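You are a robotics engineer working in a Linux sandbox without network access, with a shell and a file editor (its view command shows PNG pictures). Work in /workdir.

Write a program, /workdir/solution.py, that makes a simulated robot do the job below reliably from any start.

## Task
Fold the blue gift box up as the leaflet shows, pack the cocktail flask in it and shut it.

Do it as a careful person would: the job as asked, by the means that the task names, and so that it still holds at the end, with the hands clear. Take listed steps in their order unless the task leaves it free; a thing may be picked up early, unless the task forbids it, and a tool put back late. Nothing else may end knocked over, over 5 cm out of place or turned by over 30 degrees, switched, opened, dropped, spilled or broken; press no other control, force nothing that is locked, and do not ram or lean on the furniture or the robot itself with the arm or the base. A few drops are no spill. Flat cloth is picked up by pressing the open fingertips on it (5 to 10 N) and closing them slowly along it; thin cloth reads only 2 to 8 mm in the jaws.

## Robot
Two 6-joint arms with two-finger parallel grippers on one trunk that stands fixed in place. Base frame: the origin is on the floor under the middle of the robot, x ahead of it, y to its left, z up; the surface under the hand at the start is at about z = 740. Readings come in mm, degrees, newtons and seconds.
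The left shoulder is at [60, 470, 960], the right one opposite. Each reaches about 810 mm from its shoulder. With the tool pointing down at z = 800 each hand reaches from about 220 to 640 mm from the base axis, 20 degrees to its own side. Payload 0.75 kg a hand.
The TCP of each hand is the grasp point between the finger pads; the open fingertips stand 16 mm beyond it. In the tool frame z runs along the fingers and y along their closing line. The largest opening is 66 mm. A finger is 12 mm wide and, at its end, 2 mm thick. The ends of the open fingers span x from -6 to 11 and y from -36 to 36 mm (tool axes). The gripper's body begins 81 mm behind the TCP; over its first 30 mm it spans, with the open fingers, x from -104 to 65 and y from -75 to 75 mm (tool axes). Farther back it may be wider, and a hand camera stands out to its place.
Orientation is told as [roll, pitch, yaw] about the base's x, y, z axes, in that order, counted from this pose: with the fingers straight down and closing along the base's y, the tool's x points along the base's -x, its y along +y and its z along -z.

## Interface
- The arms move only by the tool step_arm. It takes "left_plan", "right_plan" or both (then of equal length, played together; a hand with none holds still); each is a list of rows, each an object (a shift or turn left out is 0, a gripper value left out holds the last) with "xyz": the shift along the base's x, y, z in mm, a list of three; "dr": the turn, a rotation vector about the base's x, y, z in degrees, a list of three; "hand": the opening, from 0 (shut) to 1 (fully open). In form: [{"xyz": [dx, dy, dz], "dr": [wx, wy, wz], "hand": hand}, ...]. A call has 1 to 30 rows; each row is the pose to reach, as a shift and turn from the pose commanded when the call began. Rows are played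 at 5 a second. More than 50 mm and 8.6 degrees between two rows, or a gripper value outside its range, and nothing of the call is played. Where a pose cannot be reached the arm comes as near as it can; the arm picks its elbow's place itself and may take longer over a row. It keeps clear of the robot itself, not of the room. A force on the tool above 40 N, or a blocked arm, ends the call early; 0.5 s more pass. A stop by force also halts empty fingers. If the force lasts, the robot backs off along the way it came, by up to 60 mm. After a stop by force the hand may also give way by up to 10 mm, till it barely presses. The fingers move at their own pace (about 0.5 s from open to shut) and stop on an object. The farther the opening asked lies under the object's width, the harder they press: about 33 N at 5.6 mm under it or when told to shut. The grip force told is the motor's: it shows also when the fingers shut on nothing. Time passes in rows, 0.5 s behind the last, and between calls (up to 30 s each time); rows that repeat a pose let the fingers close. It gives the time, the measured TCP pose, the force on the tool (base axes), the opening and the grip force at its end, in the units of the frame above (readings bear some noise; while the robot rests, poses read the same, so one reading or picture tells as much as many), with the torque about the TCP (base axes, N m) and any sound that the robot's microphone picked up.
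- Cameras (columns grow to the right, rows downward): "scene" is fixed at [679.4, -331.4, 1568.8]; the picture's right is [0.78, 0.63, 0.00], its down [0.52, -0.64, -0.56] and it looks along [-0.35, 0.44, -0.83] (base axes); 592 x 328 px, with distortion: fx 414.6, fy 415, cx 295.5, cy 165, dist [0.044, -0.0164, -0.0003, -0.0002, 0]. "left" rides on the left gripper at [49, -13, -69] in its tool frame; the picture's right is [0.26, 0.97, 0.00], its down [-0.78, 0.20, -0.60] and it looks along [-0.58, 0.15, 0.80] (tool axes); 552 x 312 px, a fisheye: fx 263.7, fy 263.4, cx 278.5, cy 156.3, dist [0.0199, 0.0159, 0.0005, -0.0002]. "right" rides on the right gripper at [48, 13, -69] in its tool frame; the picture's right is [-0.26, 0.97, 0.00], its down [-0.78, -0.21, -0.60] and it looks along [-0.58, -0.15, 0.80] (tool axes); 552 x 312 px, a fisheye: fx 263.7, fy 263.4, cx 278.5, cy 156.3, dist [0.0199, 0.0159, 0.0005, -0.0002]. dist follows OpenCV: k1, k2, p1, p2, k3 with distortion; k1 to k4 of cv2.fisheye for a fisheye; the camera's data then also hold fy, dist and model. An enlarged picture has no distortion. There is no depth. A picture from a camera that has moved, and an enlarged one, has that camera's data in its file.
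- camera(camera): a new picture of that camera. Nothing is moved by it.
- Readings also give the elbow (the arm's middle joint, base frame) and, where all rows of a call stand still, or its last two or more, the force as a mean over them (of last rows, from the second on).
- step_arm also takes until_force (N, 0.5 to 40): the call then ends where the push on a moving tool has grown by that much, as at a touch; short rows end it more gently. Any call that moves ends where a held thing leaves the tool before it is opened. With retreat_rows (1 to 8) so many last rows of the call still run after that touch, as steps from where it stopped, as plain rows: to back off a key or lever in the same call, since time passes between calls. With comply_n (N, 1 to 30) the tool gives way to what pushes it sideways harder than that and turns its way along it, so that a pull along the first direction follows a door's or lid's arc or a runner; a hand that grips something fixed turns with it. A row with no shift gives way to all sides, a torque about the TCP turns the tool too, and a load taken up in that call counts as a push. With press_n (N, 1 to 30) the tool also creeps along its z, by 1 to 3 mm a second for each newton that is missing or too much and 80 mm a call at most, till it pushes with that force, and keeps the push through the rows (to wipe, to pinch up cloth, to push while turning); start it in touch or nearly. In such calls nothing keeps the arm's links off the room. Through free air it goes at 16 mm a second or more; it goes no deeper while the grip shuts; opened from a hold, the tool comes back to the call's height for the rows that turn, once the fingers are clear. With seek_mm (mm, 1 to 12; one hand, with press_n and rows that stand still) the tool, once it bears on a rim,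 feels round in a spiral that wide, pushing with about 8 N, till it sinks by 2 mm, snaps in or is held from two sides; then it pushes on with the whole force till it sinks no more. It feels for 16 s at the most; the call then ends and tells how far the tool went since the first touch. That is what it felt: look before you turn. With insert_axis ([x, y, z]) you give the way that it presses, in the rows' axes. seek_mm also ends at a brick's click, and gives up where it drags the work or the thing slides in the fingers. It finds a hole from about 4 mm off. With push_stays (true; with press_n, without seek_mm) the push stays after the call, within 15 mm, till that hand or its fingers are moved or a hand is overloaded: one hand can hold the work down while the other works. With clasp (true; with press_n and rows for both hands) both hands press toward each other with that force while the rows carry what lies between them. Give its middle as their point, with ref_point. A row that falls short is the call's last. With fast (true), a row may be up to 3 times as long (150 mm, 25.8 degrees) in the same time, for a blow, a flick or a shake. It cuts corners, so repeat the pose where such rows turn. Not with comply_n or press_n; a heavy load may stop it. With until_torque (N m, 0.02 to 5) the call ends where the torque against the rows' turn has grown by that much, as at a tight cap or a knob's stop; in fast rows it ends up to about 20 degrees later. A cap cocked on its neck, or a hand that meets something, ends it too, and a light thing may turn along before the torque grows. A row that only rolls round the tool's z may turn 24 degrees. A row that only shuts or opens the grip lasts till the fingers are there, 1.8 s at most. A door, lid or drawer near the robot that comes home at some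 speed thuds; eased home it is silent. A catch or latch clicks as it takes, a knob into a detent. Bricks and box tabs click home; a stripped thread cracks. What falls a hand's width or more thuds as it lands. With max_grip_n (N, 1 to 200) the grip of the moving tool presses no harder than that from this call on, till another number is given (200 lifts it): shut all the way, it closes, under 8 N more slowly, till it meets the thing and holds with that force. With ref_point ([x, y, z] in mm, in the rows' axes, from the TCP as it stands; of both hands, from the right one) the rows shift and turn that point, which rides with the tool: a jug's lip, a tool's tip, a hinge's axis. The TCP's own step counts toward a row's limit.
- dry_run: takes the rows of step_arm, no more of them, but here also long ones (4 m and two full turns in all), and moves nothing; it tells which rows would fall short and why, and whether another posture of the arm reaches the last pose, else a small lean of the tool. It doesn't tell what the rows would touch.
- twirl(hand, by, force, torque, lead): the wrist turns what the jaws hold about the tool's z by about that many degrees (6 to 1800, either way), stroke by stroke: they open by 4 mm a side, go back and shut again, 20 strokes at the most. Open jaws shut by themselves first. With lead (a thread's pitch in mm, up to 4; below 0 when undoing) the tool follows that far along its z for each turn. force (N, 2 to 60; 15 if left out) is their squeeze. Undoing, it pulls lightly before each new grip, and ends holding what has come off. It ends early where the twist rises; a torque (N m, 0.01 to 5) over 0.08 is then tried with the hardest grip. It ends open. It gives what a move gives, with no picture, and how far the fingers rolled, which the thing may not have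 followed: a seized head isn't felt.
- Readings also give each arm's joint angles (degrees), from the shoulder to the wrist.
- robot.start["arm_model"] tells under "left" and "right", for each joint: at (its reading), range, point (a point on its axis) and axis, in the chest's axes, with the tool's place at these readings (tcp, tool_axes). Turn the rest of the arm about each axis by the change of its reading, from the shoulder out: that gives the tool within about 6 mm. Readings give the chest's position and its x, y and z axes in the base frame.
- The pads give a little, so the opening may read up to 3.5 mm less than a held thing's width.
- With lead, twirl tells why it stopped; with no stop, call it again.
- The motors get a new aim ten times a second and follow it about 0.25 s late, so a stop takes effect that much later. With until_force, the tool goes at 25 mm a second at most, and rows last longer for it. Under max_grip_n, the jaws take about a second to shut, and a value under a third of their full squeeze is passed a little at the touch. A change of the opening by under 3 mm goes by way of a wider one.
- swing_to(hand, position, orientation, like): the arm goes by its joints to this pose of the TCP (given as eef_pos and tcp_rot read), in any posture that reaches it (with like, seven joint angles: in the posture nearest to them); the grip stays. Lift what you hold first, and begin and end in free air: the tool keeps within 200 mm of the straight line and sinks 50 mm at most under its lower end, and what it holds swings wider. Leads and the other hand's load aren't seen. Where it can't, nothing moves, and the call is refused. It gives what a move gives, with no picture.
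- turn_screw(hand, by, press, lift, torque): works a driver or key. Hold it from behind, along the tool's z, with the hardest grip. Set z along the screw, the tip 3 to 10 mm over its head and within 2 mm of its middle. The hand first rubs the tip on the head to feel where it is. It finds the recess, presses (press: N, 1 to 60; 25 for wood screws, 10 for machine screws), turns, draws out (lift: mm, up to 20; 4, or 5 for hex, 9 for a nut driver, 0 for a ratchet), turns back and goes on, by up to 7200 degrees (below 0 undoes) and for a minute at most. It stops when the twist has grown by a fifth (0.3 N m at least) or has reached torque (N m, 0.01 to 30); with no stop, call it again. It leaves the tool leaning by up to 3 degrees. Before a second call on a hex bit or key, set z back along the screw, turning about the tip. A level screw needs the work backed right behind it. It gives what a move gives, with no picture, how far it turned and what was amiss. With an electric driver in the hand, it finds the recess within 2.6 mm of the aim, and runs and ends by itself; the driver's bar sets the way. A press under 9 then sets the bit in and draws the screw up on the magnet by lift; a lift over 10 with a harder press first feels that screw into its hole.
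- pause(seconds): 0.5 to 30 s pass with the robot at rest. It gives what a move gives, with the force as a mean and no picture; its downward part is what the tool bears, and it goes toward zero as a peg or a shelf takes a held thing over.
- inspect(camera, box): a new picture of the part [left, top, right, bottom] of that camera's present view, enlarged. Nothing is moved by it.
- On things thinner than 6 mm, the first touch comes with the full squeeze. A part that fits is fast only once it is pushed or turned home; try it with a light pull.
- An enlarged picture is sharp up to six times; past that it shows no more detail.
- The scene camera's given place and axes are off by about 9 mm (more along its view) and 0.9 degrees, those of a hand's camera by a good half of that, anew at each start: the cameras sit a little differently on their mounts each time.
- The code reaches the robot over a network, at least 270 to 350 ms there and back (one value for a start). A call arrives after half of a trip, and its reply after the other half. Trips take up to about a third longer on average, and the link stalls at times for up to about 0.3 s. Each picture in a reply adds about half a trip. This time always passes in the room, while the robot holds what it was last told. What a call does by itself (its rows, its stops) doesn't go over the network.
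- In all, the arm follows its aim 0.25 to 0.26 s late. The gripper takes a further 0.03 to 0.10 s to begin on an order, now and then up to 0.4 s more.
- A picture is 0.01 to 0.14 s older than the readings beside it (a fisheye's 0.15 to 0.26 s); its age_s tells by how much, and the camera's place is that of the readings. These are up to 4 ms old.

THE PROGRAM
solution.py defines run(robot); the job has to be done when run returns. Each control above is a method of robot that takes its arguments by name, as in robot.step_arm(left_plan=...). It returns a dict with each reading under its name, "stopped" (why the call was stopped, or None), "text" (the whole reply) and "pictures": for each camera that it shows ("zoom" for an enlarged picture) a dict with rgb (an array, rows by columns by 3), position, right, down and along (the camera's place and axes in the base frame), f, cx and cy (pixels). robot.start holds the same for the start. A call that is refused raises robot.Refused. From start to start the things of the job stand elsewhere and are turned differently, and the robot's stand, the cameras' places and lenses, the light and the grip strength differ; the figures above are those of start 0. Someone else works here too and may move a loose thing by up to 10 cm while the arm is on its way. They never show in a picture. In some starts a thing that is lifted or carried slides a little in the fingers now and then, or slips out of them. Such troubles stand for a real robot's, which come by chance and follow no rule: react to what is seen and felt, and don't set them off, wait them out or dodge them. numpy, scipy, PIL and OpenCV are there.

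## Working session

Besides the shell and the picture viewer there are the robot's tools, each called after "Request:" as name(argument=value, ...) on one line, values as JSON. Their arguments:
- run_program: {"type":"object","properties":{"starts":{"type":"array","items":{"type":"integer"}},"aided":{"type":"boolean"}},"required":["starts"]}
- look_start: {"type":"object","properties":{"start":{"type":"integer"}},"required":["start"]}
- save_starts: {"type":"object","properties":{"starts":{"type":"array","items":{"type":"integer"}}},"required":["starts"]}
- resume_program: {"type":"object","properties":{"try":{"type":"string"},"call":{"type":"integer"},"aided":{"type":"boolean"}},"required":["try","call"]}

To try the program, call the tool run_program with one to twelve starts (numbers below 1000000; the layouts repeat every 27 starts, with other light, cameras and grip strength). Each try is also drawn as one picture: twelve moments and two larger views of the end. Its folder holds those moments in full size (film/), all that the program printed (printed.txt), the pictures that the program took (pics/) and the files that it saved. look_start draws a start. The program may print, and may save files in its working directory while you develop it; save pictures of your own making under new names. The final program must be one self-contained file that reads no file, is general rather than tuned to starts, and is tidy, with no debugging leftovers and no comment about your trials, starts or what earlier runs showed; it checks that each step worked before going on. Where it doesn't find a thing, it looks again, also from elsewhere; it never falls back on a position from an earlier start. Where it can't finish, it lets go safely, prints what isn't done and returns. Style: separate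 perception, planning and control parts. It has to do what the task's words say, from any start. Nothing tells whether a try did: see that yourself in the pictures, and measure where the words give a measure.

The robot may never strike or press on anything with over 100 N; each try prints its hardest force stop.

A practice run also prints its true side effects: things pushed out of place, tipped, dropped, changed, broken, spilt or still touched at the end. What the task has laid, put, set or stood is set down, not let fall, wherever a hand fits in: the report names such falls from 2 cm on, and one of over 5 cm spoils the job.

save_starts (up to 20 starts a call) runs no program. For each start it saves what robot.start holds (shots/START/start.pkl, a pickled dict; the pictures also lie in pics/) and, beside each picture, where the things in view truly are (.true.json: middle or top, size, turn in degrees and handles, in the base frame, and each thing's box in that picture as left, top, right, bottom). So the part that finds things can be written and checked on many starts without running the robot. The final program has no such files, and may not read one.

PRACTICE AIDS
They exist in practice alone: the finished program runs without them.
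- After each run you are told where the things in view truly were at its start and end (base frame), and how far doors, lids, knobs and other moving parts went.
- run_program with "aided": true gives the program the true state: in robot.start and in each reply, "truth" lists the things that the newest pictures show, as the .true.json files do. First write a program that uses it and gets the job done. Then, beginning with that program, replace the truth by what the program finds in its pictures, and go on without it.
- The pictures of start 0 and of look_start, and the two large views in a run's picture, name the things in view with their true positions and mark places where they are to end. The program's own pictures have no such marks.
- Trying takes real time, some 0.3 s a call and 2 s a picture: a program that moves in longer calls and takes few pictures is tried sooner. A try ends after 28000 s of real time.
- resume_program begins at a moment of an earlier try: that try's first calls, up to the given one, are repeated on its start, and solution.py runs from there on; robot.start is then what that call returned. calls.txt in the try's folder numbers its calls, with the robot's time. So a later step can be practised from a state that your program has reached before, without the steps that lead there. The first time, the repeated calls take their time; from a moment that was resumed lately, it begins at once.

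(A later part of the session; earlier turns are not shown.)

```bash
cd /workdir && cat src/c_ctrl.py src/d_sight.py
```

```text
# ----------------------------------------------------------------------------
# Control: arms that follow true fingertip poses in spite of offsets and friction
# ----------------------------------------------------------------------------
FRICTION = np.radians([0.16, 0.78, 0.39, 0.18, 0.18, 0.2])
STIFFNESS = 1000.0 * vec(90, 240, 250, 25, 70, 12)
SAG = np.radians([0.0, -2.25, -1.65, -9.0, -4.0, 0.0]) / 1000.0
ROWS_PER_CALL = 30


class Trouble(Exception):
    """A step did not work."""


class Way:
    """A waypoint: true fingertip pose, finger gap (mm) and the force (N) to push with.

    The force acts at the point `at`. With `rest` the command no longer leads the joints' friction."""

    def __init__(self, tip=None, axes=None, gap=None, push=(0, 0, 0), at=None, rest=False, rows=1):
        self.tip, self.axes, self.gap, self.rest, self.rows = tip, axes, gap, rest, rows
        self.push = np.r_[push, np.zeros(3) if at is None else np.cross(at - tip, push)]


def rows_between(hand, first, second):
    """How many rows the robot needs from one set of joint angles to another."""
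    (a, a_axes), (b, b_axes) = forward(hand, first), forward(hand, second)
    return 1 + int(max(np.linalg.norm(b - a) / 46.0, np.linalg.norm(turn_of(b_axes @ a_axes.T)) / 8.3))


class Arm:
    def __init__(self, hand):
        self.hand = hand
        self.offset = np.zeros(6)
        self.bias = np.zeros(6)
        self.slip = np.zeros(6)
        self.push = np.zeros(6)
        self.q = self.gap = self.command = self.goal = self.q_goal = self.q_command = self.seat = None
        self.sure = False

    def read(self, reply):
        q = np.radians(np.delete(reply[self.hand + "_joint angles"], 2))
        q[[0, 3, 5]] *= -SIDE[self.hand]
        axes = from_rpy(reply[self.hand + "_tcp_rot"])
        self.read_pose = np.asarray(reply[self.hand + "_eef_pos"]) + TIP * axes[:, 2], axes
        tip, model_axes = forward(self.hand, q)
        weight = vec(1, 1, 1, 60, 60, 60)
        error = np.r_[self.read_pose[0] - TIP * axes[:, 2] - tip + TIP * model_axes[:, 2],
                      np.radians(turn_of(axes @ model_axes.T))] * weight
        jac = jacobian(self.hand, q) * weight[:, None]
        self.q = q + np.linalg.solve(jac.T @ jac + 60.0 ** 2 * np.eye(6), jac.T @ error)
        self.gap = reply[self.hand + "_finger_gap"]
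        self.force = np.asarray(reply[self.hand + "_ft_force"])

    @property
    def pose(self):
        return forward(self.hand, self.q + self.offset)

    @property
    def tip(self):
        return self.pose[0]

    @property
    def shape(self):
        return Shape(self.hand, self.q + self.offset, self.gap)

    def restart(self, command=None):
        """Forget the goal, after the robot has set the commanded pose itself."""
        self.sure = command is not None
        self.command = command or forward(self.hand, self.q + self.sag(self.q))
        self.q_command = inverse(self.hand, *self.command, self.q)
        self.goal, self.q_goal = self.pose, self.q.copy()
        self.push = np.zeros(6)
        self.slip = np.clip((self.q_command - self.q - self.sag(self.q)) / FRICTION, -1, 1)

    def sag(self, q):
        jac = jacobian(self.hand, q)
        centre = -125.0 * forward(self.hand, q)[1][:, 2]
        return -SAG * (jac[2] + np.cross(jac[3:].T, centre)[:, 2]) + self.bias

    def joints_for(self, tip, axes, near):
        q = inverse(self.hand, tip, axes, near + self.offset)
        if q is None or np.any(q - self.offset < JOINT_MIN) or np.any(q - self.offset > JOINT_MAX):
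            raise Trouble("the %s arm cannot reach %s" % (self.hand, np.round(tip)))
        return q - self.offset

    def commands(self, rows, free):
        """Joint commands for rows of (tip, axes, gap, push), led by friction, sag and load."""
        out, last, slip = [], self.q if free else self.q_goal, self.slip
        for tip, axes, gap, push, lead, joints in rows:
            q = self.joints_for(tip, axes, last) if joints is None else joints - self.offset
            load = jacobian(self.hand, q).T @ push / STIFFNESS
            slip = lead * np.clip(slip + (q - last) / (0.08 * FRICTION), -1, 1)
            out.append((q + self.sag(q) + load + slip * FRICTION, q, slip, gap))
            last = q
        return out

    def learn(self, q_before):
        """Update the joint bias from a move through free air."""
        lead = self.q_command - self.q - self.sag(self.q)
        moved = (self.q - q_before) * self.slip > np.radians(0.12)
        rest = lead - np.clip(lead, -FRICTION, FRICTION)
        self.bias += np.where(moved, 0.6 * (lead - self.slip * FRICTION), 0.8 * rest)

    def stiffness(self, direction):
        """Newtons for each mm that the fingertips are pushed that way."""
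        return 1 / ((direction @ jacobian(self.hand, self.q)[:3]) ** 2 / STIFFNESS).sum()


class Rig:
    """Both arms and the link to the robot."""

    def __init__(self, robot):
        self.robot = robot
        self.arms = {hand: Arm(hand) for hand in HANDS}
        self.clicks = 0
        self.take(robot.start)
        for arm in self.arms.values():
            arm.restart()

    def take(self, reply):
        self.reply = reply
        if "left_eef_pos" in reply:
            for arm in self.arms.values():
                arm.read(reply)
        return reply

    def call(self, name, **arguments):
        reply = self.take(getattr(self.robot, name)(**arguments))
        self.clicks += any(line.startswith("heard") and "click" in line for line in reply["text"].splitlines())
        return reply

    def grip(self, hand, gap, rows=3, **options):
        """Move the fingers alone."""
        self.call("step_arm", **{hand + "_plan": [{"hand": gap / MAX_GAP}] * rows}, **options)
        if self.reply["stopped"]:
            self.arms[hand].restart()
        return not self.reply["stopped"]

    def swing(self, hand, joints):
        """Go by the joints, through free air, to true joint angles; this also fixes the commanded pose."""
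        arm = self.arms[hand]
        q = joints - arm.offset
        command = forward(hand, q + arm.sag(q))
        angles = np.degrees(q)
        angles[[0, 3, 5]] *= -SIDE[hand]
        self.call("swing_to", hand=hand, position=(command[0] - TIP * command[1][:, 2]).tolist(),
                  orientation=to_rpy(command[1]).tolist(), like=np.insert(angles, 2, 0.0).tolist())
        arm.restart(None if self.reply["stopped"] else command)

    def rows_for(self, paths, step, swivel):
        rows = {hand: [] for hand in paths}
        state = {hand: (*self.arms[hand].goal, None, self.arms[hand].push) for hand in paths}
        for i in range(max(len(path) for path in paths.values())):
            legs, count = {}, 1
            for hand, path in paths.items():
                way, (tip, axes, gap, push) = path[min(i, len(path) - 1)], state[hand]
                state[hand] = (tip if way.tip is None else np.asarray(way.tip, float),
                               axes if way.axes is None else way.axes, way.gap, way.push)
                shift, spin = state[hand][0] - tip, turn_of(state[hand][1] @ axes.T)
                legs[hand] = tip, axes, push, shift, spin, not way.rest
                count = max(count, way.rows if i < len(path) else 1, int(np.ceil(np.linalg.norm(shift) / step - 0.01)),
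                            int(np.ceil(np.linalg.norm(spin) / swivel - 0.01)))
            for hand, (tip, axes, push, shift, spin, lead) in legs.items():
                for f in np.arange(1, count + 1) / count:
                    rows[hand].append((tip + f * shift, turn(f * spin) @ axes, state[hand][2],
                                       push + f * (state[hand][3] - push), lead, None))
        return rows

    def move(self, paths, step=25.0, swivel=5.0, free=(), **options):
        """Run both hands' waypoints together. `free` names the hands that touch nothing."""
        paths = {h: p if isinstance(p, list) else [p] for h, p in paths.items()}
        return self.play(self.rows_for(paths, step, swivel), free, **options)

    def play(self, rows, free, **options):
        """Send rows to the robot; False if it stopped on the way."""
        arms = [self.arms[hand] for hand in rows]
        commands = [arm.commands(rows[arm.hand], arm.hand in free) for arm in arms]
        steps, last = [], [arm.q_command for arm in arms]
        for row in zip(*commands):
            count = max(rows_between(arm.hand, q, c[0]) for arm, q, c in zip(arms, last, row))
            steps += [[(q + (c[0] - q) * k / count, c[3]) for q, c in zip(last, row)] for k in range(1, count + 1)]
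            last = [c[0] for c in row]
        before = [c[-2][1] if len(c) > 1 else arm.q for arm, c in zip(arms, commands)]
        for first in range(0, len(steps), ROWS_PER_CALL):
            part = steps[first:first + ROWS_PER_CALL]
            plans = {arm.hand + "_plan": [self.row(arm, *step[i]) for step in part] for i, arm in enumerate(arms)}
            reply = self.call("step_arm", **plans, **options)
            if reply["stopped"] or "out of reach" in reply["text"]:
                for arm in arms:
                    arm.restart()
                return False
            for arm, (q, _) in zip(arms, part[-1]):
                arm.q_command, arm.command = q, forward(arm.hand, q)
        for arm, path, q_before in zip(arms, commands, before):
            arm.goal, arm.push = rows[arm.hand][-1][:2], rows[arm.hand][-1][3]
            arm.q_goal, arm.slip = path[-1][1:3]
            if arm.hand in free and arm.sure:
                arm.learn(q_before)
        return True

    def insist(self, hand, tip, axes, push=(0, 0, 0), times=2, most=8.0):
        """Aim beyond a pose by as much as the soft joints fall short of it."""
        arm = self.arms[hand]
        for _ in range(times):
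            miss, twist = tip - arm.tip, turn_of(axes @ arm.pose[1].T)
            aim = arm.goal[0] + miss * min(1, most / (np.linalg.norm(miss) + 1e-6))
            self.move({hand: Way(aim, turn(twist) @ arm.goal[1], push=push, rows=2)})

    def travel(self, hand, way, things, bend=1, **options):
        """Go to a waypoint through free air, round the things and the other arm."""
        arm = self.arms[hand]
        if not arm.sure:
            self.swing(hand, arm.q + arm.offset)
        end = posture(hand, way.tip, way.axes, bend)
        gap = arm.gap if way.gap is None else way.gap
        line = None if end is None else plan_route(hand, arm.q_goal + arm.offset, end, gap,
                                                   self.arms[OTHER[hand]].shape, things)
        if line is None:
            raise Trouble("no free way for the %s arm to %s" % (hand, np.round(way.tip)))
        if line[-1][4] * arm.q[4] < 0:
            straight = [i for i, q in enumerate(line) if abs(abs(q[4]) - BENT_WRIST) < 1e-6]
            self.follow(hand, line[:straight[0] + 1], None, **options)
            self.swing(hand, line[straight[-1]])
            line = line[straight[-1]:]
        self.follow(hand, line, way.gap, **options)

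    def follow(self, hand, line, gap, **options):
        rows = [(*forward(hand, q), gap if 3 * i >= len(line) - 1 else None, np.zeros(6), True, q)
                for i, q in enumerate(line)]
        if not self.play({hand: rows}, [hand], **options):
            raise Trouble("the %s arm was stopped on its way" % hand)

    @staticmethod
    def row(arm, q, gap):
        tip, axes = forward(arm.hand, q)
        shift = tip - TIP * axes[:, 2] - arm.command[0] + TIP * arm.command[1][:, 2]
        row = {"xyz": shift.tolist(), "dr": turn_of(axes @ arm.command[1].T).tolist()}
        if gap is not None:
            row["hand"] = float(np.clip(gap / MAX_GAP, 0, 1))
        return row


# ----------------------------------------------------------------------------
# Perception: pictures, and the poses of things in them
# ----------------------------------------------------------------------------
def smooth_step(values, low, high):
    return np.clip((values - low) / (high - low), 0, 1)


class View:
    """A picture, what its pixels show, and the pose of its camera."""

    def __init__(self, picture):
        self.lens = {key: value for key, value in picture.items() if key != "rgb"}
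        u, _, v = np.linalg.svd(np.stack([picture["right"], picture["down"], picture["along"]], 1))
        self.position, self.axes = np.asarray(picture["position"], float), u @ v
        red, green, blue = np.moveaxis(cv2.GaussianBlur(picture["rgb"].astype("f4"), (0, 0), 0.8), 2, 0)
        total = red + green + blue + 25
        self.light = np.log(total)
        self.cool = 1.5 * (blue - red) / total
        bright = smooth_step(total / np.percentile(total, 92), 0.30, 0.42)
        tinted = (green - red) / np.maximum(blue - red, 1)
        self.card = (smooth_step(self.cool, 0.10, 0.20) * smooth_step(tinted, 0.12, 0.25)
                     * smooth_step(tinted, 0.85, 0.75))
        self.turquoise = smooth_step((green - red) / total, 0.10, 0.15) * smooth_step(tinted, 0.8, 0.95) * bright
        wood = np.median(np.r_[self.cool[(self.cool < -0.1) & (bright > 0.5)], -0.2])
        self.table = smooth_step(self.cool, 0.4 * wood, 0.6 * wood) * smooth_step(total / np.percentile(total, 92), 0.22, 0.3)
        self.pale = bright * smooth_step(self.cool, 0.12, 0.07) * (1 - self.table)
        self.evidence = self.card - self.table
        self.coarse = cv2.resize(self.evidence, None, fx=0.5, fy=0.5, interpolation=cv2.INTER_AREA)

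    def project(self, points, pose=None):
        position, axes = pose or (self.position, self.axes)
        local = (points - position) @ axes
        x, y, z = local[..., 0], local[..., 1], local[..., 2]
        lens, k = self.lens, self.lens.get("dist")
        if lens.get("model") == "fisheye":
            radius = np.hypot(x, y) + 1e-9
            t = np.minimum(np.arctan2(radius, z), 1.5)
            scale = t * (1 + t ** 2 * (k[0] + t ** 2 * (k[1] + t ** 2 * (k[2] + t ** 2 * k[3])))) / radius
        else:
            scale = 1 / np.maximum(z, 1.0)
            if k is not None:
                r = np.minimum((x * x + y * y) * scale ** 2, 1.5)
                scale = scale * (1 + r * (k[0] + r * (k[1] + r * k[4])))
        return np.stack([lens["cx"] + lens["f"] * scale * x, lens["cy"] + lens.get("fy", lens["f"]) * scale * y], -1)

    def inside(self, pixels, margin=0):
        return np.all((pixels >= margin) & (pixels < np.array(self.card.shape[::-1]) - 1 - margin), axis=-1)

    def sample(self, image, points):
        pixels = self.project(points)
        index = np.clip(pixels + 0.5, 0, np.array(image.shape[::-1]) - 1).astype(int)
        return image[index[..., 1], index[..., 0]] * self.inside(pixels)

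    def overlap(self, box):
        """Square millimetres of card, less those of table, that the box's outline covers."""
        mask = np.zeros(self.coarse.shape, np.uint8)
        for name, panel in PANELS.items():
            ring = np.clip(self.project(box.place(name, panel.ring)), -2000, 2000)
            cv2.fillPoly(mask, [np.round(4 * ring - 2).astype(np.int32)], 1, shift=3)
        pixel = 2 * np.linalg.norm(box.frame.origin - self.position) / self.lens["f"]
        return float(cv2.sumElems(mask * self.coarse)[0]) * pixel ** 2


def search_frames(parts, middle, spread, count=8000):
    """The frame, within `spread` of `middle`, in which points show what they should, and its score.

    Each part is (view, image, points): the image tells how well each pixel suits these points."""
    def score(poses):
        c, s = cosd(poses[:, 2:]), sind(poses[:, 2:])
        total = np.zeros(len(poses))
        for view, image, points in parts:
            x, y, z = points.T
            world = np.stack([poses[:, :1] + c * x - s * y, poses[:, 1:2] + s * x + c * y, 0 * c + TABLE_Z + z], -1)
            total += view.sample(image, world.astype("f4")).mean(1)
        return total

    rng = np.random.default_rng(0)
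    poses = middle + spread * rng.uniform(-1, 1, (count, 3))
    for keep, size in ((100, 20), (60, 12), (30, 7), (15, 4), (10, 2), (10, 1)):
        best = poses[np.argsort(-score(poses))[:keep]]
        poses = np.vstack([best, np.repeat(best, 900 // keep, 0) + size * vec(1, 1, 0.6) * rng.normal(size=(900 // keep * keep, 3))])
    scores = score(poses)
    order = np.argsort(-scores)[:20]
    mean = poses[order[0]] + np.median(wrap(poses[order] - poses[order[0]]), 0)
    return Frame(mean[0], mean[1], wrap(mean[2])), float(scores[order[0]])


def search_box(views, box, spread):
    points = box.changed(frame=Frame(0, 0, 0)).points() - TABLE_Z * UP
    parts = [(view, view.evidence, points[::5]) for view in views]
    return box.changed(frame=search_frames(parts, box.frame.params(), vec(*spread))[0])


class Edges:
    """Points on the rims of the box's panels, matched with the edges that a view shows near them."""

    NAMES = np.concatenate([[name] * len(panel.rim) for name, panel in PANELS.items()])
    FLAT = np.vstack([panel.rim for panel in PANELS.values()])
    OUT = np.vstack([panel.normals for panel in PANELS.values()])

    def __init__(self, view, box, radius, inner=False):
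        placements = [box.placement(name) for name in PANELS]
        self.panel = np.concatenate([[i] * len(panel.rim) for i, panel in enumerate(PANELS.values())])
        axes = np.array([p[0] for p in placements])[self.panel]
        self.view, self.flat = view, self.FLAT
        rays = self.points(box) - view.position
        far = np.linalg.norm(rays, axis=1)
        out, up = np.einsum("nij,nj->ni", axes, self.OUT), axes[:, :, 2]
        across = np.cross(rays, np.cross(up, out))
        across *= (np.sign((across * out).sum(1)) / (np.linalg.norm(across, axis=1) + 1e-9))[:, None]
        self.flat = self.FLAT + np.sign((across * up).sum(1))[:, None] * UP * CARD / 2
        points, scale = self.points(box), far / view.lens["f"]
        pixels = view.project(points)
        along = view.project(points + np.cross(up, out)) - pixels
        normal = along[:, ::-1] * (1, -1) / (np.linalg.norm(along, axis=1)[:, None] + 1e-9)
        normal *= np.sign(((view.project(points + across) - pixels) * normal).sum(1))[:, None]
        behind = box.first_hit(view.position, points + across * np.maximum(3 * scale, 2.5)[:, None])
        seen = view.inside(pixels, 4) & (np.linalg.norm(along, axis=1) * scale > 0.25)
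        outline = seen & np.isinf(behind)
        shift, found = np.zeros(len(points)), np.zeros(len(points), bool)
        reach = float(np.clip(radius / np.median(scale), 2, 45))
        shift[outline], found[outline], self.agreeing, self.known = self.outline_shifts(pixels[outline], normal[outline], reach)
        self.weight = np.where(outline, 1.0, 0.5)[found]
        self.outline = outline[found]
        self.panel, self.flat, self.normal, self.scale = self.panel[found], self.flat[found], normal[found], scale[found]
        self.pixels = (pixels + shift[:, None] * normal)[found]

    def profiles(self, image, pixels, normal, steps):
        at = pixels[:, None] + steps[:, None] * normal[:, None]
        return map_coordinates(image, [at[..., 1], at[..., 0]], order=1, cval=0.0)

    def outline_shifts(self, pixels, normal, reach):
        """How far outward the card gives way to something lighter, in pixels."""
        view, steps = self.view, np.arange(-reach - 3.5, reach + 3.6, 0.5)
        card, clear, cool = (self.profiles(image, pixels, normal, steps)
                             for image in (view.card, view.table + view.pale, view.cool))
        fits = (card[:, :-14] > 0.5) & (clear[:, 14:] > 0.5)
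        drop = (cool[:, 5:-9] - cool[:, 9:-5]) * fits * np.exp(-0.5 * (steps[7:-7] / reach) ** 2)
        best, rows = drop.argmax(1), np.arange(len(pixels))
        window = cool[rows[:, None], best[:, None] + np.arange(15)]
        share = np.clip((window - window[:, -1:]) / (window[:, :1] - window[:, -1:] + 1e-6), 0, 1)
        shift, found = steps[best] + 0.5 * (share.sum(1) - 0.5), drop[rows, best] > 0.03
        inner, outer = self.profiles(view.evidence, pixels, normal, vec(-5, 5)).T
        wrong = (inner < -0.5) | (outer > 0.5)
        right = (inner > 0.5) & (outer < -0.5)
        return shift, found, int(right.sum()), int((right | wrong).sum())

    def points(self, box):
        axes, origins = (np.array(part)[self.panel] for part in zip(*map(box.placement, PANELS)))
        return np.einsum("nij,nj->ni", axes, self.flat) + origins

    def misses(self, box, pose=None):
        """Millimetres between each rim point and its edge."""
        return ((self.view.project(self.points(box), pose) - self.pixels) * self.normal).sum(1) * self.scale


def fit_edges(views, model, doubts, radii, start=None):
    """Fit the numbers of model(numbers) -> (box, camera poses) to the edges; they are about 0, give or take `doubts`."""
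    numbers, steps = np.zeros(len(doubts)) if start is None else start.copy(), np.diag(np.minimum(doubts, 1.0) * 0.05)
    for radius in radii:
        box, poses = model(numbers)
        for view, pose in zip(views, poses):
            view.position, view.axes = pose
        edges = [Edges(view, box, radius) for view in views]

        def misses(values):
            state, cameras = model(values)
            return np.concatenate([e.misses(state, pose) for e, pose in zip(edges, cameras)])

        now = misses(numbers)
        slopes = np.stack([(misses(numbers + step) - now) / step.sum() for step in steps], 1)
        trust, change = np.concatenate([e.weight for e in edges]) / (1.0 + 0.3 * radius) ** 2, np.zeros(len(numbers))
        for width in (1.0, 0.6, 0.4, 0.3, 0.25, 0.25):
            weights = trust / (1 + ((now + slopes @ change) / (width * radius)) ** 2)
            normal = slopes.T @ (weights[:, None] * slopes) + np.diag(doubts ** -2.0)
            change = -np.linalg.solve(normal, slopes.T @ (weights * now) + numbers / doubts ** 2)
        numbers = numbers + change
    return numbers, np.sqrt(np.diag(np.linalg.inv(normal))), edges


class Mounts:
    """What the readings leave out: the joints' offsets and how the cameras truly sit."""

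    DOUBTS = np.r_[np.tile(np.r_[1.5, 1, 1, 3, 3, 3, 5, 5, 5, 0.5, 0.5, 0.5], 2), 10, 10, 15, 1, 1, 1]

    def __init__(self, numbers=None):
        self.numbers = np.zeros(len(self.DOUBTS)) if numbers is None else numbers

    def offset(self, hand):
        return np.radians(self.numbers[12 * HANDS.index(hand):][:6])

    def pose(self, shot):
        """The true pose of the camera that took a shot."""
        if shot.camera == "scene":
            return shot.position + self.numbers[24:27], turn(self.numbers[27:]) @ shot.axes
        tip, axes = forward(shot.camera, shot.q + self.offset(shot.camera))
        shift, tilt = self.numbers[12 * HANDS.index(shot.camera) + 6:][:6].reshape(2, 3)
        return tip + axes @ (shot.position + shift), axes @ turn(tilt) @ shot.axes

    def view(self, shot):
        shot.view.position, shot.view.axes = self.pose(shot)
        return shot.view


class Shot:
    """A picture with its camera's given pose: in the base frame for the scene camera, else in the hand's."""

    def __init__(self, camera, picture, arm=None):
        self.camera, self.view = camera, View(picture)
        self.position, self.axes = self.view.position, self.view.axes
        if arm:
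            tip, axes = arm.read_pose
            self.q, self.position, self.axes = arm.q.copy(), (self.position - tip) @ axes, axes.T @ self.axes


def calibrate(shots, box):
    """Find the mounts, and the flat blank's place, from shots of it from many sides."""
    def model(numbers):
        mounts = Mounts(numbers[3:])
        return box.changed(frame=Frame(*(box.frame.params() + numbers[:3]))), [mounts.pose(shot) for shot in shots]

    numbers, _, edges = fit_edges([shot.view for shot in shots], model, np.r_[30, 30, 6, Mounts.DOUBTS],
                                  (40, 30, 22, 16, 12, 8, 6, 4, 3, 2))
    return Mounts(numbers[3:]), model(numbers)[0], edges
```

```bash
cd /workdir && sed -n 1,300p src/e_job.py
```

```text
# ----------------------------------------------------------------------------
# The job
# ----------------------------------------------------------------------------
def stance(frame, lean_x, lean_y, azimuth):
    """Tool axes for a hand leaning towards the box's X and Y, its camera side towards the azimuth."""
    z = -vec(np.tan(np.radians(lean_x)), np.tan(np.radians(lean_y)), 1)
    return frame.axes @ tool_axes(z, x=vec(cosd(azimuth), sind(azimuth), 0))


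def clearance(hand, ways, things, bend=1, enough=10.0):
    """The least room (mm, or degrees of a joint) that the arm has along the waypoints."""
    q, room = posture(hand, ways[0].tip, ways[0].axes, bend), enough
    for way in ways:
        q = None if q is None else inverse(hand, way.tip, way.axes, q)
        if q is None or joint_room(q) < -3:
            return -99.0
        shape = Shape(hand, q, way.gap or 0)
        body = shape.points[(shape.points - shape.tip) @ shape.axes[:, 2] < -30]
        room = min(room, body[:, 2].min() - TABLE_Z - 3, shape.distance_to_robot() - 10, shape.distance(things),
                   joint_room(q) + 3)
    return room


class Job:
    def __init__(self, robot):
        self.rig = Rig(robot)
        self.arms = self.rig.arms
        self.move = self.rig.move
        self.box = self.held = None

    def things(self):
        return self.box.points()

    def raised(self, box=None, without=()):
        points = (box or self.box).points([name for name in PANELS if name not in without])
        return points[points[:, 2] > TABLE_Z + 8]

    def best(self, hand, stances, tips, gap, things):
        """The first of the stances that leaves enough room at all these tips, or else the roomiest."""
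        options = [stance(self.box.frame, *s) for s in stances]
        rooms = [clearance(hand, [Way(tip, axes, gap) for tip in tips], things) for axes in options]
        self.note("stance %s %s" % (stances[int(np.argmax(rooms))], np.round(rooms)))
        return options[int(np.argmax(rooms))]

    def go(self, hand, way, bend=1):
        self.rig.travel(hand, way, self.things(), bend, max_grip_n=200)

    def park(self, hand):
        self.go(hand, Way(vec(300, 290 * SIDE[hand], 930), tool_axes(-UP, x=vec(-1, 0, 0))))

    def back_off(self, hand, distance=60.0, gap=None):
        tip, axes = self.arms[hand].goal
        self.move({hand: [Way(tip), Way(tip + 6 * UP), Way(tip + 6 * UP - distance * axes[:, 2], gap=gap)]})

    def press(self, hand, point, axes, gap, force):
        """Set the fingertips on the card and press."""
        self.go(hand, Way(point + 10 * UP - 60 * axes[:, 2], axes, gap))
        self.move({hand: Way(point + 11 * UP)}, free=[hand])
        self.move({hand: [Way(point + UP), Way(point + UP, push=-force * UP, rest=True, rows=2)]}, step=6)
        self.arms[hand].seat = self.arms[hand].tip

    def hold(self, hand, x, y, stances, force=18.0, later=None):
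        point, things = self.box.frame(x, y, CARD), np.vstack([self.raised(), self.raised(later)])
        self.press(hand, point, self.best(hand, stances, [point], 0, things), 0, force)

    def carry_flask(self, hand, start, end):
        """Take the flask across its width and set it down elsewhere on the table."""
        def way(frame, lean, flip, z, gap, **more):
            return Way(frame(-10, 0, z), stance(frame, lean, 0, flip), gap, **more)

        def room(lean, flip, turned):
            goal = Frame(*end.origin[:2], end.heading + turned)
            return min(clearance(hand, [way(f, lean, flip, z, 66) for z in (5, 70)], self.raised(), enough=25)
                       for f in (start, goal)) - abs(lean) / 10

        lean, flip, turned = max(product((0, -15, 15, -30, 30), (0, 180), (0, 180)), key=lambda o: room(*o))
        end = Frame(*end.origin[:2], end.heading + turned)
        self.go(hand, way(start, lean, flip, 70, MAX_GAP))
        self.move({hand: way(start, lean, flip, 30, MAX_GAP)}, free=[hand])
        self.move({hand: [way(start, lean, flip, 7, MAX_GAP), way(start, lean, flip, 7, 0, rows=4)]})
        self.note("flask gripped", hand)
        self.move({hand: way(start, lean, flip, 80, 0)})
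        self.go(hand, way(end, lean, flip, 80, None))
        self.move({hand: [way(end, lean, flip, 20, 0), way(end, lean, flip, 6, 0, rows=3)]})
        self.move({hand: [way(end, lean, flip, 6, MAX_GAP, rows=3), way(end, lean, flip, 70, MAX_GAP)]})

    def slide(self, hand, target, spot, stances, gap=MAX_GAP):
        """Press two fingertips on the card and take the box along to a new place."""
        start = self.box.frame.params()
        frames = [Frame(*p) for p in np.linspace(start, target.params(), int(abs(target.heading - start[2]) / 8) + 2)]
        ends = [(f, self.raised(self.box.changed(frame=f))) for f in (frames[0], frames[-1])]
        best = max(stances, key=lambda s: min(clearance(hand, [Way(f(*spot, CARD), stance(f, *s), gap)], things)
                                              for f, things in ends))
        self.press(hand, frames[0](*spot, CARD), stance(frames[0], *best), gap, 10)
        self.move({hand: [Way(f(*spot, CARD + 1), stance(f, *best), push=-10 * UP) for f in frames[1:]]}, step=15)
        self.note("slid", hand)
        self.rig.insist(hand, *self.arms[hand].goal, push=-8 * UP, most=14)
        self.note("insisted", hand)
        self.move({hand: Way(*self.arms[hand].pose, push=-3 * UP, rest=True, rows=3)})
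        self.note("eased", hand)
        self.back_off(hand)

    def pinch(self, hand, name, x, roll, squeeze=9.0, tilt=38.0, bend=1, force=24.0, spare=4.0):
        """Lift a flat flap: one finger presses before its crease, the other takes its edge up."""
        arm, panel, frame = self.arms[hand], PANELS[name], self.box.frame
        hinge, out = frame(x, panel.hinge[1], 0), frame.dir(panel.outward)
        length = 54.5 if name.endswith("wall top") else panel.length

        def way(lean, along, z, span=MAX_GAP, force=0.0, **more):
            axes = tool_axes(-out * sind(lean) - UP * cosd(lean), y=out * roll)
            inner = hinge + along * out + z * UP
            return Way(inner + axes[:, 1] * roll * span / 2, axes, push=-force * UP, at=inner, **more)

        def pressed():
            return (arm.tip - arm.pose[1][:, 1] * roll * arm.gap / 2 - hinge) @ out

        inner = length + spare - MAX_GAP
        self.go(hand, way(3, inner, 66, gap=MAX_GAP), bend)
        self.move({hand: way(3, inner, 22)}, free=[hand])
        self.move({hand: way(3, inner, 7)}, free=[hand])
        self.move({hand: [way(2.3, inner, 4), way(2, inner, 2.5, rest=True),
                          way(2, inner, 2.5, force=force, rest=True, rows=3)]}, step=4)
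        self.note("down %.1f" % pressed(), hand)
        self.move({hand: way(2, inner + 1, 2.5, 63, force, gap=40, rest=True, rows=5)}, max_grip_n=squeeze)
        self.note("shut %.1f %.0f" % (pressed(), self.rig.reply[hand + "_finger_force"]), hand)
        inner = pressed()
        for lean in (3, 10, 18, 28, 40, tilt):
            self.move({hand: way(-lean, inner, 3, arm.gap - 0.5, force * (1 - lean / 150))}, swivel=2.5)
            self.note("tilt %d %.1f" % (lean, pressed()), hand)
            if arm.gap < 41 or lean >= tilt:
                break
        span = arm.gap
        self.move({hand: [way(-lean, inner, 5, span, gap=span + 3.5, rows=2), way(-lean, inner, 14, span, gap=MAX_GAP),
                          way(-lean / 2, inner, 70, span)]}, max_grip_n=200)
        self.note("let go")

    def fold_wall(self, wall, holds, seconds=15):
        """Raise the wall by its left ear and hold it far beyond the right angle, since the crease springs back."""
        box, name = self.box, wall + " wall"

        def left(first, last, force):
            return [ear_grip(box, wall, a, push=-force * UP) for a in np.linspace(first, last, abs(last - first) // 6 + 2)[1:]]

        self.hold("right", -15 if wall == "back" else 0, -35, holds, 25, box.changed({name: 85}))
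        self.run("left", grip_ear_plan(box, wall), 1 if wall == "back" else -1)
        self.move({"left": left(0, 72, 0)})
        self.note("raised", "left")
        self.back_off("right", 110)
        self.box = box.changed({name: 72})
        self.clear_of_sweep("right", wall)
        self.move({"left": left(72, 120, 3) + left(120, 142, 4)})
        self.note("over", "left")
        self.rig.call("pause", seconds=seconds)
        self.move({"left": left(138, 110, 3)})
        self.note("back", "left")
        self.move({"left": [ear_grip(box, wall, 110, gap=30, rows=2), ear_grip(box, wall, 110, back=60)]})
        self.note("off")

    def take_front_wall(self, hand, target, tip):
        """Grip the front wall from above; the box then goes where the hand goes."""
        angle = self.box.angles["front wall"]
        things = self.raised(without=["front wall"])
        options = list(product((20, 26, 14, 34), (90, -90)))
        plans = [[("start", [front_grip(self.box.frame, hand, angle, *s, back=55, gap=34)]),
                  ("near", [front_grip(self.box.frame, hand, angle, *s)])] for s in options]
        rooms = [min(plan_room(hand, plan, things, 6),
                     clearance(hand, [plan[1][1][0]] + [front_grip(target, hand, a, s[0] + more, s[1])
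                                                        for a, more in ((76, 0), (76, tip), (93, 0))], [], enough=12) - 6)
                 for s, plan in zip(options, plans)]
        self.note("take %s" % np.round(rooms))
        self.run(hand, plans[int(np.argmax(rooms))])
        self.rig.grip(hand, 0)
        self.note("taken", hand)
        self.attach(hand)
        self.tilt_front_wall(76)
        self.carry_box(target)

    def holding(self, frame=None, lift=0.0, **more):
        hand, tip, axes = self.held
        frame = frame or self.box.frame
        return Way(frame(tip) + lift * UP, frame.axes @ axes, **more)

    def bear_down(self, force=20.0):
        self.move({self.held[0]: self.holding(push=-force * UP, rest=True, rows=3)})

    def tilt_front_wall(self, angle):
        hand, tip, axes = self.held
        hinge, turned = PANELS["front wall"].hinge, turn((0, angle - self.box.angles["front wall"], 0))
        self.held = hand, hinge + turned @ (tip - hinge), turned @ axes
        self.box = self.box.changed({"front wall": angle})
        self.move({hand: self.holding(push=-14 * UP, rows=3)})

    def carry_box(self, target):
        hand = self.held[0]
        self.move({hand: [self.holding(lift=3), self.holding(target, lift=3)]}, step=15, swivel=4)
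        self.move({hand: self.holding(target, rows=2)})
        self.box = self.box.changed(frame=target)
        self.bear_down()
        self.note("carried", hand)

    def tip_box(self, side, angle):
        """Raise this side of the box a little, about the edge that stays on the table."""
        hand, tip, axes = self.held
        frame, edge = self.box.frame, vec(0, -SIDE[side] * (194 if side == "left" else 90), 0)
        turned = turn((SIDE[side] * angle, 0, 0))
        return Way(frame(edge + turned @ (tip - edge)), frame.axes @ turned @ axes, rows=3)

    def let_go(self, gap=34.0):
        hand = self.held[0]
        self.move({hand: Way(*self.arms[hand].pose, push=-2 * UP, rest=True, rows=2)})
        self.rig.grip(hand, gap, 2)
        self.back_off(hand, 70)
        self.held = None

    def clear_of_sweep(self, hand, wall):
        self.go(hand, Way(self.box.frame(10, -215, 110), stance(self.box.frame, 0, -25, 180)))

    def fold_ear(self, hand, wall, stances, peak=134.0):
        """Push an ear in with the fingertips, low and far from its crease, well past the right angle."""
        name = "%s %s ear" % (hand, wall)
        plans = [ear_plan(self.box, hand, wall, stance(self.box.frame, *s), peak) for s in stances]
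        rooms = [plan_room(hand, plan, self.raised(without=[name])) for plan in plans]
        self.note("ear %s" % np.round(rooms))
        self.run(hand, plans[int(np.argmax(rooms))])

    def run(self, hand, plan, bend=1, go=True):
        if go:
            self.go(hand, plan[0][1][0], bend)
        for name, ways in plan[go:]:
            if isinstance(ways, list):
                done = self.move({hand: ways}, step=12, free=[hand] * (name == "near"))
                if not done and "held thing" in str(self.rig.reply["stopped"]):
                    self.note("again", hand)
                    done = self.move({hand: ways[-1]}, step=12)
            else:
                done = self.rig.grip(hand, ways)
            self.note(name, hand)
            if not done and "force" in str(self.rig.reply["stopped"]):
                raise Trouble("the %s hand met something" % hand)

    def side_plan(self, maker, hand):
        things = self.raised(self.box.changed({"back wall": 92}),
                             without=[name for name in PANELS if name.startswith(hand) and "wing" not in name])
        plans = [maker(SideFlap(self.box, hand, *option)) for option in ((-15, -20, 180), (-10, -24, 180), (-8, -12, 0), (-5, -18, 0))]
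        rooms = [plan_room(hand, plan, things, 8) for plan in plans]
        self.note("side %s" % np.round(rooms))
        return plans[int(np.argmax(rooms))]

    def raise_side(self, hand):
        """Tip the box so that a finger gets under the side flap, raise the flap and crease it over the ears."""
        holder, plan = self.held[0], self.side_plan(SideFlap.raising, hand)
        self.go(hand, plan[0][1][0])
        self.move({holder: [self.holding(rows=2), self.tip_box(hand, 7 if hand == "left" else 10)]})
        self.note("tipped", holder)
        self.run(hand, plan[1:3], go=False)
        self.move({holder: [self.holding(rows=4), self.holding(push=-18 * UP, rows=2)], hand: plan[3][1]})
        self.note("lifted", hand)
        self.run(hand, plan[4:], go=False)

    def roll_side(self, hand, first):
        """Curl the raised flap over the ears and squeeze it."""
        plan = self.side_plan(SideFlap.rolling, hand)
        self.run(hand, plan[:2])
        if first:
            self.tilt_front_wall(93)
            self.let_go()
            self.draw_back_wall(OTHER[hand])
        self.run(hand, plan[2:], go=False)
        self.rig.grip(hand, 0)
        self.note("shut", hand)
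        return Way(self.box.frame(self.box.frame.local(self.arms[hand].tip)[0], SIDE[hand] * 85, 16), plan[-1][1][-1].axes)

    def seat_tab(self, hand, way, rocks):
        """Rock the squeezed double wall downward until the tab clicks into its slot."""
        frame, clicks = self.box.frame, self.rig.clicks
        for force, lean in rocks:
            if self.rig.clicks > clicks:
                break
            self.move({hand: Way(way.tip, turn(frame.dir(SIDE[hand] * lean, 0, 0)) @ way.axes, push=-force * UP, rows=3)})
            self.note("rock %d %d" % (force, lean), hand)
        self.move({hand: Way(way.tip, way.axes, push=-12 * UP, rest=True, rows=2)})
        return self.rig.clicks > clicks

    def choose(self, hand, plans, things, enough=8.0, bends=(1,)):
        """The first plan that leaves enough room, or else the roomiest, and the wrist's bend for it."""
        things = np.vstack([things, self.arms[OTHER[hand]].shape.points])
        options = list(product(bends, plans))
        rooms = [plan_room(hand, plan, things, enough, bend) for bend, plan in options]
        self.note("rooms %s" % np.round(rooms))
        return options[int(np.argmax(rooms))][::-1]

    def draw_back_wall(self, hand):
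        """Draw the back wall upright by the lid's wing."""
        things = self.raised(without=["lid", "tuck flap", hand + " lid wing"])
        plans = [draw_plan(self.box, hand, *option) for option in product((40, 50, 30), (1, -1))]
        self.run(hand, *self.choose(hand, plans, things))
        self.attach(hand)

    def pack_flask(self, hand, flask):
        """Take the flask across its width and lay it in the box, the hand leaning away from the lid."""
```

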